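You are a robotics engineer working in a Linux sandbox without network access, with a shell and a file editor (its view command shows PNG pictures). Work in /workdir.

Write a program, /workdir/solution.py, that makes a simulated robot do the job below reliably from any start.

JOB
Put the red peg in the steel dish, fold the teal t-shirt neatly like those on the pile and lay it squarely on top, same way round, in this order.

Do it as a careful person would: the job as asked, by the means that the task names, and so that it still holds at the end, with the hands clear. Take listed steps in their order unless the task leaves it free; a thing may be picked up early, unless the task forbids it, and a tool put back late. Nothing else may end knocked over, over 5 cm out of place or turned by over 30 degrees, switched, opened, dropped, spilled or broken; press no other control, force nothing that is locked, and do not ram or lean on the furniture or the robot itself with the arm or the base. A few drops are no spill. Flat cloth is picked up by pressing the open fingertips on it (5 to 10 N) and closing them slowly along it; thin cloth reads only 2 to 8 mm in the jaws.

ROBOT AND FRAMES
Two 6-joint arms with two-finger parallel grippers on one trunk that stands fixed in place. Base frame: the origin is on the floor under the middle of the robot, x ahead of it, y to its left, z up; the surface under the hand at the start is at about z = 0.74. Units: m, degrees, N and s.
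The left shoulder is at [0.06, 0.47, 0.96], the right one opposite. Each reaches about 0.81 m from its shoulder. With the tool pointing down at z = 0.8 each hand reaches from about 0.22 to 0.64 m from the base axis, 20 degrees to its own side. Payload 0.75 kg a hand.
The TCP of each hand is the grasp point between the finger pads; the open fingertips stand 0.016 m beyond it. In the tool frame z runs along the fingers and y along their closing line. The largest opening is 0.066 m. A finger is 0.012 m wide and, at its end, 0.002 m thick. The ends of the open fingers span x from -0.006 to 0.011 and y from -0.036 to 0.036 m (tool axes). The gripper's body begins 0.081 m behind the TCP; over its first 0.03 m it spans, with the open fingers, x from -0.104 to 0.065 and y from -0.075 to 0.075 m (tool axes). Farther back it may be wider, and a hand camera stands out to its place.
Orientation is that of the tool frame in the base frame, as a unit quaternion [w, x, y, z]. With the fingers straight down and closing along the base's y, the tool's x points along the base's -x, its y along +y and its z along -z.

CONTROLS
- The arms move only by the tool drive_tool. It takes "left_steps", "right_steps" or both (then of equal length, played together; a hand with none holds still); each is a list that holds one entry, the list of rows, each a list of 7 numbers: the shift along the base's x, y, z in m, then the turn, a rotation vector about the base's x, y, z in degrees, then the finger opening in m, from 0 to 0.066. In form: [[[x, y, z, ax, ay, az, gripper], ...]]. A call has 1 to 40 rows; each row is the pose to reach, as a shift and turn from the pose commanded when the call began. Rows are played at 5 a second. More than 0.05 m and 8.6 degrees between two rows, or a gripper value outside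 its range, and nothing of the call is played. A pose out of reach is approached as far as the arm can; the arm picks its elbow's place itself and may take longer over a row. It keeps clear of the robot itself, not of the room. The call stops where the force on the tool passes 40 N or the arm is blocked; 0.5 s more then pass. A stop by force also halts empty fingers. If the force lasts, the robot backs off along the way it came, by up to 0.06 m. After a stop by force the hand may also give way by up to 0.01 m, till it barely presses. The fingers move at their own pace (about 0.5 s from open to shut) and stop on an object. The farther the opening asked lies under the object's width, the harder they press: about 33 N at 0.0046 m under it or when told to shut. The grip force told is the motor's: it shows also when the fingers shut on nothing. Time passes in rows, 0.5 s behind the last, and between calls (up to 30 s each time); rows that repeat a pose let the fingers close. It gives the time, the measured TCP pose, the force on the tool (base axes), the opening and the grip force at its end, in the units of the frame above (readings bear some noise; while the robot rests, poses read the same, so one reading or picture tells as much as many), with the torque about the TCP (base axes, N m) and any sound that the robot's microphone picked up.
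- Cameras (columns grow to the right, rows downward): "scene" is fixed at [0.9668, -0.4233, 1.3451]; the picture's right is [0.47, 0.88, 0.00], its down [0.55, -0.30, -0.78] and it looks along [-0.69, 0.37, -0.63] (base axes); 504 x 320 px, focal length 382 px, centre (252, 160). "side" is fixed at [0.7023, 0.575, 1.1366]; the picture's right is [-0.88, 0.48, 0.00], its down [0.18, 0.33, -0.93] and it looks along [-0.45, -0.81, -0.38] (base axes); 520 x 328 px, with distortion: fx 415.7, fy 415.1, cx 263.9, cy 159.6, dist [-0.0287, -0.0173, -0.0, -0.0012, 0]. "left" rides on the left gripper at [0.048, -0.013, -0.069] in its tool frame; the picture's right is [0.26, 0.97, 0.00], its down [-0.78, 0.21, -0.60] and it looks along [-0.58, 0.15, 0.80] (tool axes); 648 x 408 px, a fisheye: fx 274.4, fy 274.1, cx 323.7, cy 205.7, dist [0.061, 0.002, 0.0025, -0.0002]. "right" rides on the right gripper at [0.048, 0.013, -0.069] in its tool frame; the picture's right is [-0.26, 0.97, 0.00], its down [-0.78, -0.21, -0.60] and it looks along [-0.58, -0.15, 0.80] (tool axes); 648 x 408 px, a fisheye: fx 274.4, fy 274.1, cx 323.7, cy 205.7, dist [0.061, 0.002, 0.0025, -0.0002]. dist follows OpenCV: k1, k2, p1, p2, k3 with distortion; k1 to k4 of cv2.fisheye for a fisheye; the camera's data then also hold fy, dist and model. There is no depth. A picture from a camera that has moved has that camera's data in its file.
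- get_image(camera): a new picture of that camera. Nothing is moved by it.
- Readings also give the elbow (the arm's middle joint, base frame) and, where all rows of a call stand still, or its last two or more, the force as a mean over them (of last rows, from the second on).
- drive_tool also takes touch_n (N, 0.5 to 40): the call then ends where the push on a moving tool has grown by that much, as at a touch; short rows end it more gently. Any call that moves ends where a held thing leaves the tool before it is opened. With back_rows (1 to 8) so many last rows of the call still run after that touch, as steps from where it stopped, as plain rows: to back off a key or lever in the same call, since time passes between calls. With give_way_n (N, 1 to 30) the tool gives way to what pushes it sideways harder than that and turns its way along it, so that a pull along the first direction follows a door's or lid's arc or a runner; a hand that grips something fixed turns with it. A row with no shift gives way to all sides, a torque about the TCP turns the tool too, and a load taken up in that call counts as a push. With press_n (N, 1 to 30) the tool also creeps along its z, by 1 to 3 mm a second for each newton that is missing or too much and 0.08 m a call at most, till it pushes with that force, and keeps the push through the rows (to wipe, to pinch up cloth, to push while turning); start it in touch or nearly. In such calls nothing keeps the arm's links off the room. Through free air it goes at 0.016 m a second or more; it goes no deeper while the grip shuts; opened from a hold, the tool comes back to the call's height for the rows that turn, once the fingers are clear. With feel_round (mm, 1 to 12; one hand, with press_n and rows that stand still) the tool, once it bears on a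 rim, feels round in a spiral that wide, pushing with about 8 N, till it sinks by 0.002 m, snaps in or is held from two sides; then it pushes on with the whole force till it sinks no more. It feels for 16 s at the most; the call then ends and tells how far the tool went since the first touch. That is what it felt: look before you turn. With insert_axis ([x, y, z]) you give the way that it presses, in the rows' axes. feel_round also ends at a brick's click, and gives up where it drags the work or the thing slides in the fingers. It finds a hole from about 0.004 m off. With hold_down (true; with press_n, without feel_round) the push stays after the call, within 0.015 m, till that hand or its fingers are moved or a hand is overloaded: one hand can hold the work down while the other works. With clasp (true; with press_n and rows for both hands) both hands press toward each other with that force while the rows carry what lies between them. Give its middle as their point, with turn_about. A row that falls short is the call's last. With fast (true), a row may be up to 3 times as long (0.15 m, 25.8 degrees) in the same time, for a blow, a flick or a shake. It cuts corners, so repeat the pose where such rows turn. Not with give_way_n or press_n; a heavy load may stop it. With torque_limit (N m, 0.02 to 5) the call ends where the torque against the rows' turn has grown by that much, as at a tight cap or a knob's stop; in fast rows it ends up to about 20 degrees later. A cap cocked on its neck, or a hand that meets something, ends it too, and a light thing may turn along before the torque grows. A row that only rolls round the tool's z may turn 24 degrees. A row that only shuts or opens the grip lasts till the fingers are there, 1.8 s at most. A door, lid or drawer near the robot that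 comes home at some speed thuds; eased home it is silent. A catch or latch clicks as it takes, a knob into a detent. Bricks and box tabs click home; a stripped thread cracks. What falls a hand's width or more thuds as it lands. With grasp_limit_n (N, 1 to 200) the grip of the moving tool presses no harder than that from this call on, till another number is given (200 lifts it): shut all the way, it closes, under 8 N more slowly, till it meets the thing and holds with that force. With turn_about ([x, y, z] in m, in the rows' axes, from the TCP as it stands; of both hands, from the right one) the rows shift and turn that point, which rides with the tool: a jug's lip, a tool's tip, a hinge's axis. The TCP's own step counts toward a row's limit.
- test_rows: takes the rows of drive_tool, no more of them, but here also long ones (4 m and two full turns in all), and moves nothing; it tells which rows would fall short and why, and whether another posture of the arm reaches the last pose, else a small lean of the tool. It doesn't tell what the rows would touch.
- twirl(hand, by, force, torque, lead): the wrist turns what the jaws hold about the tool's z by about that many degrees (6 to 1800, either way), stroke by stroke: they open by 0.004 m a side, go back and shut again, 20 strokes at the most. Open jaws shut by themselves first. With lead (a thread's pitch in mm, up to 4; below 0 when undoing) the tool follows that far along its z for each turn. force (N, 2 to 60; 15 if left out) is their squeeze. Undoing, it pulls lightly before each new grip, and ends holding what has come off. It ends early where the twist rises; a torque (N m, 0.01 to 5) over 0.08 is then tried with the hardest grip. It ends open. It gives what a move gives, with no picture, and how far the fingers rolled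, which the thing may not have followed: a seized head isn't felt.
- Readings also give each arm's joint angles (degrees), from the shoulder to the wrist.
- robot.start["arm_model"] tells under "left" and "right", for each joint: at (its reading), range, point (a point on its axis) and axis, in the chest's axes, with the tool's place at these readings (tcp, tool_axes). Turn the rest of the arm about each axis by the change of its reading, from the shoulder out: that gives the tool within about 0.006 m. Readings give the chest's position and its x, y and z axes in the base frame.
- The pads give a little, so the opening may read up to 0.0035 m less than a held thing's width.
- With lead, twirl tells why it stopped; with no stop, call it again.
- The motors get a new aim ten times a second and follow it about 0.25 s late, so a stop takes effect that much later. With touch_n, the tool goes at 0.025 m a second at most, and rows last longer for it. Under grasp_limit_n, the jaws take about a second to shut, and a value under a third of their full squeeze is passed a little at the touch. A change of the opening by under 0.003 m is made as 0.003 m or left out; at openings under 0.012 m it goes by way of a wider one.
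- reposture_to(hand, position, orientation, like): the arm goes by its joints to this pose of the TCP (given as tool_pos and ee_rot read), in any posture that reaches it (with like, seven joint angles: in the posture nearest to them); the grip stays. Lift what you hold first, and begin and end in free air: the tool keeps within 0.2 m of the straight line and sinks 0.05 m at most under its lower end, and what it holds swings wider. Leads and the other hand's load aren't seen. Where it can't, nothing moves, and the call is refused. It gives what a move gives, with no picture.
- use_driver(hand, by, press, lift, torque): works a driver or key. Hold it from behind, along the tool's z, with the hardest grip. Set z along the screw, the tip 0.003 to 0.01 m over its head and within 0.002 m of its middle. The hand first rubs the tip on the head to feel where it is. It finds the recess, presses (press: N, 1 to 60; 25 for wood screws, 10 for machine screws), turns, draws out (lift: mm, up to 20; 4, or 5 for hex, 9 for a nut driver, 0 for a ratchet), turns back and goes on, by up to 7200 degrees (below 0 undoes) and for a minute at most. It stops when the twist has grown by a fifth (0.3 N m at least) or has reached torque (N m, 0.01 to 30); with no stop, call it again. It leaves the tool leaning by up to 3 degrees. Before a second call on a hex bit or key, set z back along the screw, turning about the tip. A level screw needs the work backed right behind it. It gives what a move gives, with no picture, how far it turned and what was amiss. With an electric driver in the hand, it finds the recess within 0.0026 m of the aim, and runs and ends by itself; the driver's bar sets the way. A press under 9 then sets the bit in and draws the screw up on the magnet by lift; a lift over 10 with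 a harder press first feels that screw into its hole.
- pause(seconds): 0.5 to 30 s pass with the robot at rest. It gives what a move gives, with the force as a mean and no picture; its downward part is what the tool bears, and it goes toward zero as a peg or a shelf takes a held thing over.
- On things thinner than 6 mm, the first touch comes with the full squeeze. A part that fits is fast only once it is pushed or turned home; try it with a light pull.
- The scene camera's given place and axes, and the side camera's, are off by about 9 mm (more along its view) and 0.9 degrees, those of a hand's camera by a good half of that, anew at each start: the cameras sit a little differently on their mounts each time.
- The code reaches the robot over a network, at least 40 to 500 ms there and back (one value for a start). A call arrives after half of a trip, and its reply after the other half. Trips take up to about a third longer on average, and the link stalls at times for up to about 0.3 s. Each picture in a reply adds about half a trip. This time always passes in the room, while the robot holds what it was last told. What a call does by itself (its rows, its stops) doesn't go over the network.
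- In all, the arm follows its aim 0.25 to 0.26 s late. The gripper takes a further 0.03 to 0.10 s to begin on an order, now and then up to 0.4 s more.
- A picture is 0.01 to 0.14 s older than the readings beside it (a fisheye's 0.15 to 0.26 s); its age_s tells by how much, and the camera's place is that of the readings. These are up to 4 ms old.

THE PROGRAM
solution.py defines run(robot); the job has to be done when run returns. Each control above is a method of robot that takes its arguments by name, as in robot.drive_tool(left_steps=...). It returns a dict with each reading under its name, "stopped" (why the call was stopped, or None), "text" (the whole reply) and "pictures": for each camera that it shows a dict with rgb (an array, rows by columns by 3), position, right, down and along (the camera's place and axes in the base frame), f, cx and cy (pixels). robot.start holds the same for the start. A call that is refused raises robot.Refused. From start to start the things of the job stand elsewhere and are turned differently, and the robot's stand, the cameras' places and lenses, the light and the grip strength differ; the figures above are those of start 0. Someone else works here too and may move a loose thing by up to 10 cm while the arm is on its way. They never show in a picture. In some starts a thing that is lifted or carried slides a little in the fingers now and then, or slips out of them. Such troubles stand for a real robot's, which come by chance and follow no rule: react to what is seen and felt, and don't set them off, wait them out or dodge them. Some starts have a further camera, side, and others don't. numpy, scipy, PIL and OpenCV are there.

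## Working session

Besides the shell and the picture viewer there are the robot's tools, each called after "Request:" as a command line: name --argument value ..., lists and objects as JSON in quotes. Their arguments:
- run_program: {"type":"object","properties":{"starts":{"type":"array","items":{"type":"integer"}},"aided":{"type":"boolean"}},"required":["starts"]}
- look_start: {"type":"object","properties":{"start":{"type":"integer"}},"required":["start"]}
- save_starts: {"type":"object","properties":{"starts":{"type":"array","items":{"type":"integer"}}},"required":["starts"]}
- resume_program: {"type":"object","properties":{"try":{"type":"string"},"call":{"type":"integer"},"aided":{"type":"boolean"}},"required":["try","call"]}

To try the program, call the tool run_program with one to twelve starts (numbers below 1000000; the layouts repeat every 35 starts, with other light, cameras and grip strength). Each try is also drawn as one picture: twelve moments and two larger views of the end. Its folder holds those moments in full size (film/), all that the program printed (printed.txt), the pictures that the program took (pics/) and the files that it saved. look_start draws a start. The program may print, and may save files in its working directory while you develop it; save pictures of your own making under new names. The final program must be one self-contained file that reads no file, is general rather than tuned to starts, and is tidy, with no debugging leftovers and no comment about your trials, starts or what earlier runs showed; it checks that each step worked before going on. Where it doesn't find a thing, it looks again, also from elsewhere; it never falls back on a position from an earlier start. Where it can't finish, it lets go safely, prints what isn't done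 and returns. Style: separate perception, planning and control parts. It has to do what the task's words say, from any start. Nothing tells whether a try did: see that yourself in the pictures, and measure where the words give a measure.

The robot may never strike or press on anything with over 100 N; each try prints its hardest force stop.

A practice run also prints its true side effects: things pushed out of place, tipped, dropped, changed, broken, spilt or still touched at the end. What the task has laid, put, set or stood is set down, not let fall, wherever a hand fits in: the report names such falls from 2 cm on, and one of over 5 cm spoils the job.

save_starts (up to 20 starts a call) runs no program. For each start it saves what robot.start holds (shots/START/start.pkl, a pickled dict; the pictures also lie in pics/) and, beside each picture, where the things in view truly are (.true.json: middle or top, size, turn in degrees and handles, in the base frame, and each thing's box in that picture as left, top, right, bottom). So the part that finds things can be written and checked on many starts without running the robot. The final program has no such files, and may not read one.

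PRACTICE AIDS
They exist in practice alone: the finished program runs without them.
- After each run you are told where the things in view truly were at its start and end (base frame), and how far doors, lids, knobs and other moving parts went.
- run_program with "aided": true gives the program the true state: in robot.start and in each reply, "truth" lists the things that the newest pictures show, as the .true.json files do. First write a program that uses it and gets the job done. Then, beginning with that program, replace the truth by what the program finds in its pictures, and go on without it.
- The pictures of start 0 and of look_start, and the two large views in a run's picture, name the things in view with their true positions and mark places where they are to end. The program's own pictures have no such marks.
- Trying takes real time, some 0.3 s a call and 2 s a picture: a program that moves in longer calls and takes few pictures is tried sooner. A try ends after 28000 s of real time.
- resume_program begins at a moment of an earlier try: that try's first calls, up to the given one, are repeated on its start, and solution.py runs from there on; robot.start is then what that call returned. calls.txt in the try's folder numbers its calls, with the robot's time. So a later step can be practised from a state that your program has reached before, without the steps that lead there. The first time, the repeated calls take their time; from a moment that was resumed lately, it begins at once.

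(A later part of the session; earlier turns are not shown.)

View /workdir/viz/e1.png

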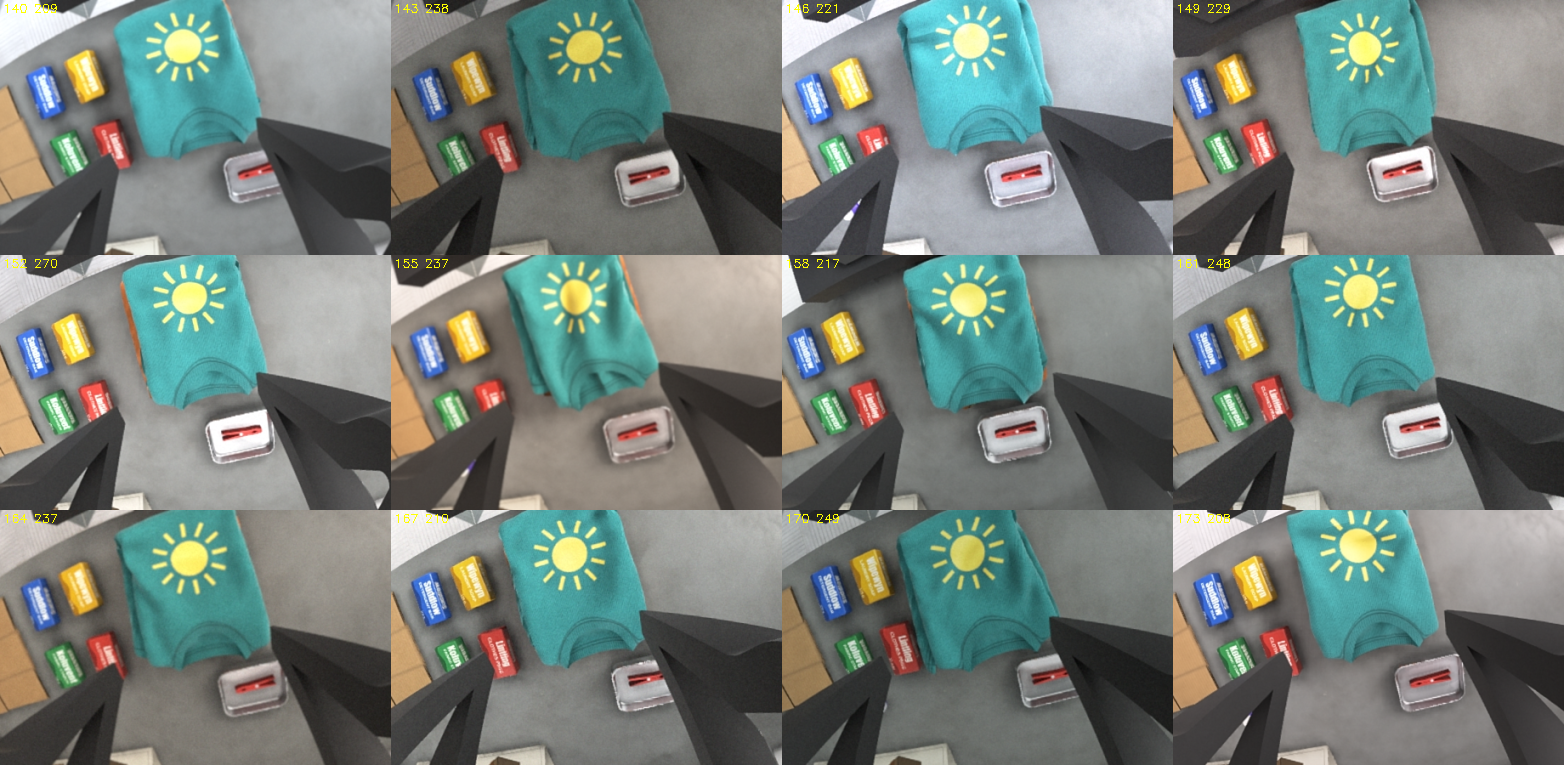

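View /workdir/viz/m1.png

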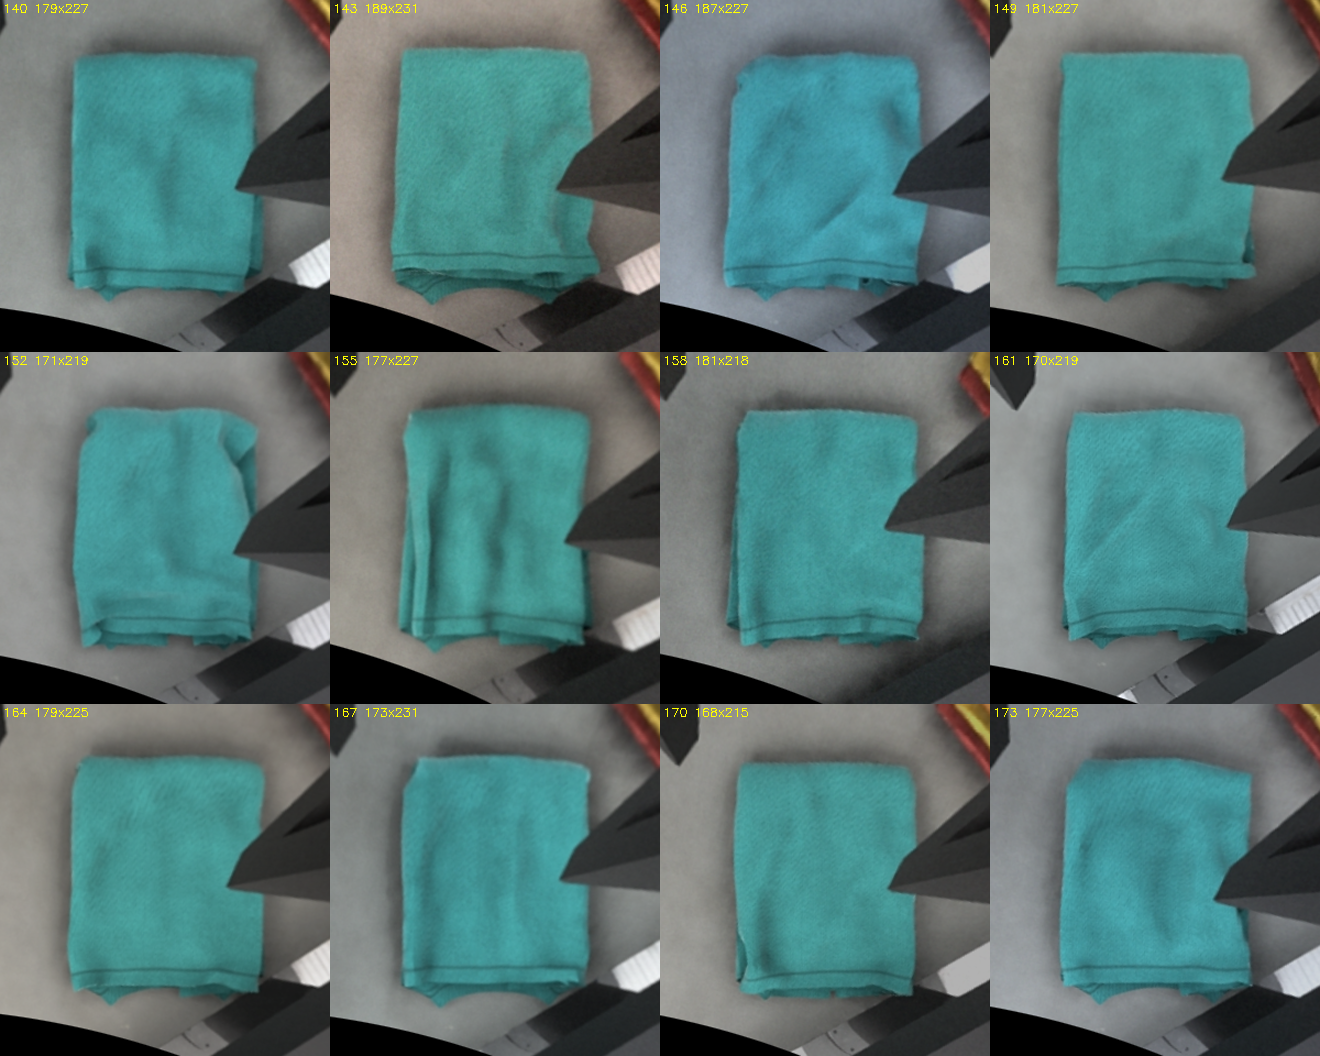

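```bash
cd /workdir && cmp solution.py final_v6.py && python3 -m py_compile solution.py && echo "same as the file just run"; grep -nE "open\(|pickle|imread|imwrite|truth|DEV|\.save" solution.py; grep -niE "#.*(trial|start [0-9]|earlier run|tried)" solution.py; grep -n "print(" solution.py
```

```text
same as the file just run
1713:        print(f"Stopped: {reason}.")
1716:    print("Not done: " + "; ".join(job.to_do.values()) + "." if job.to_do else "Done.")
```

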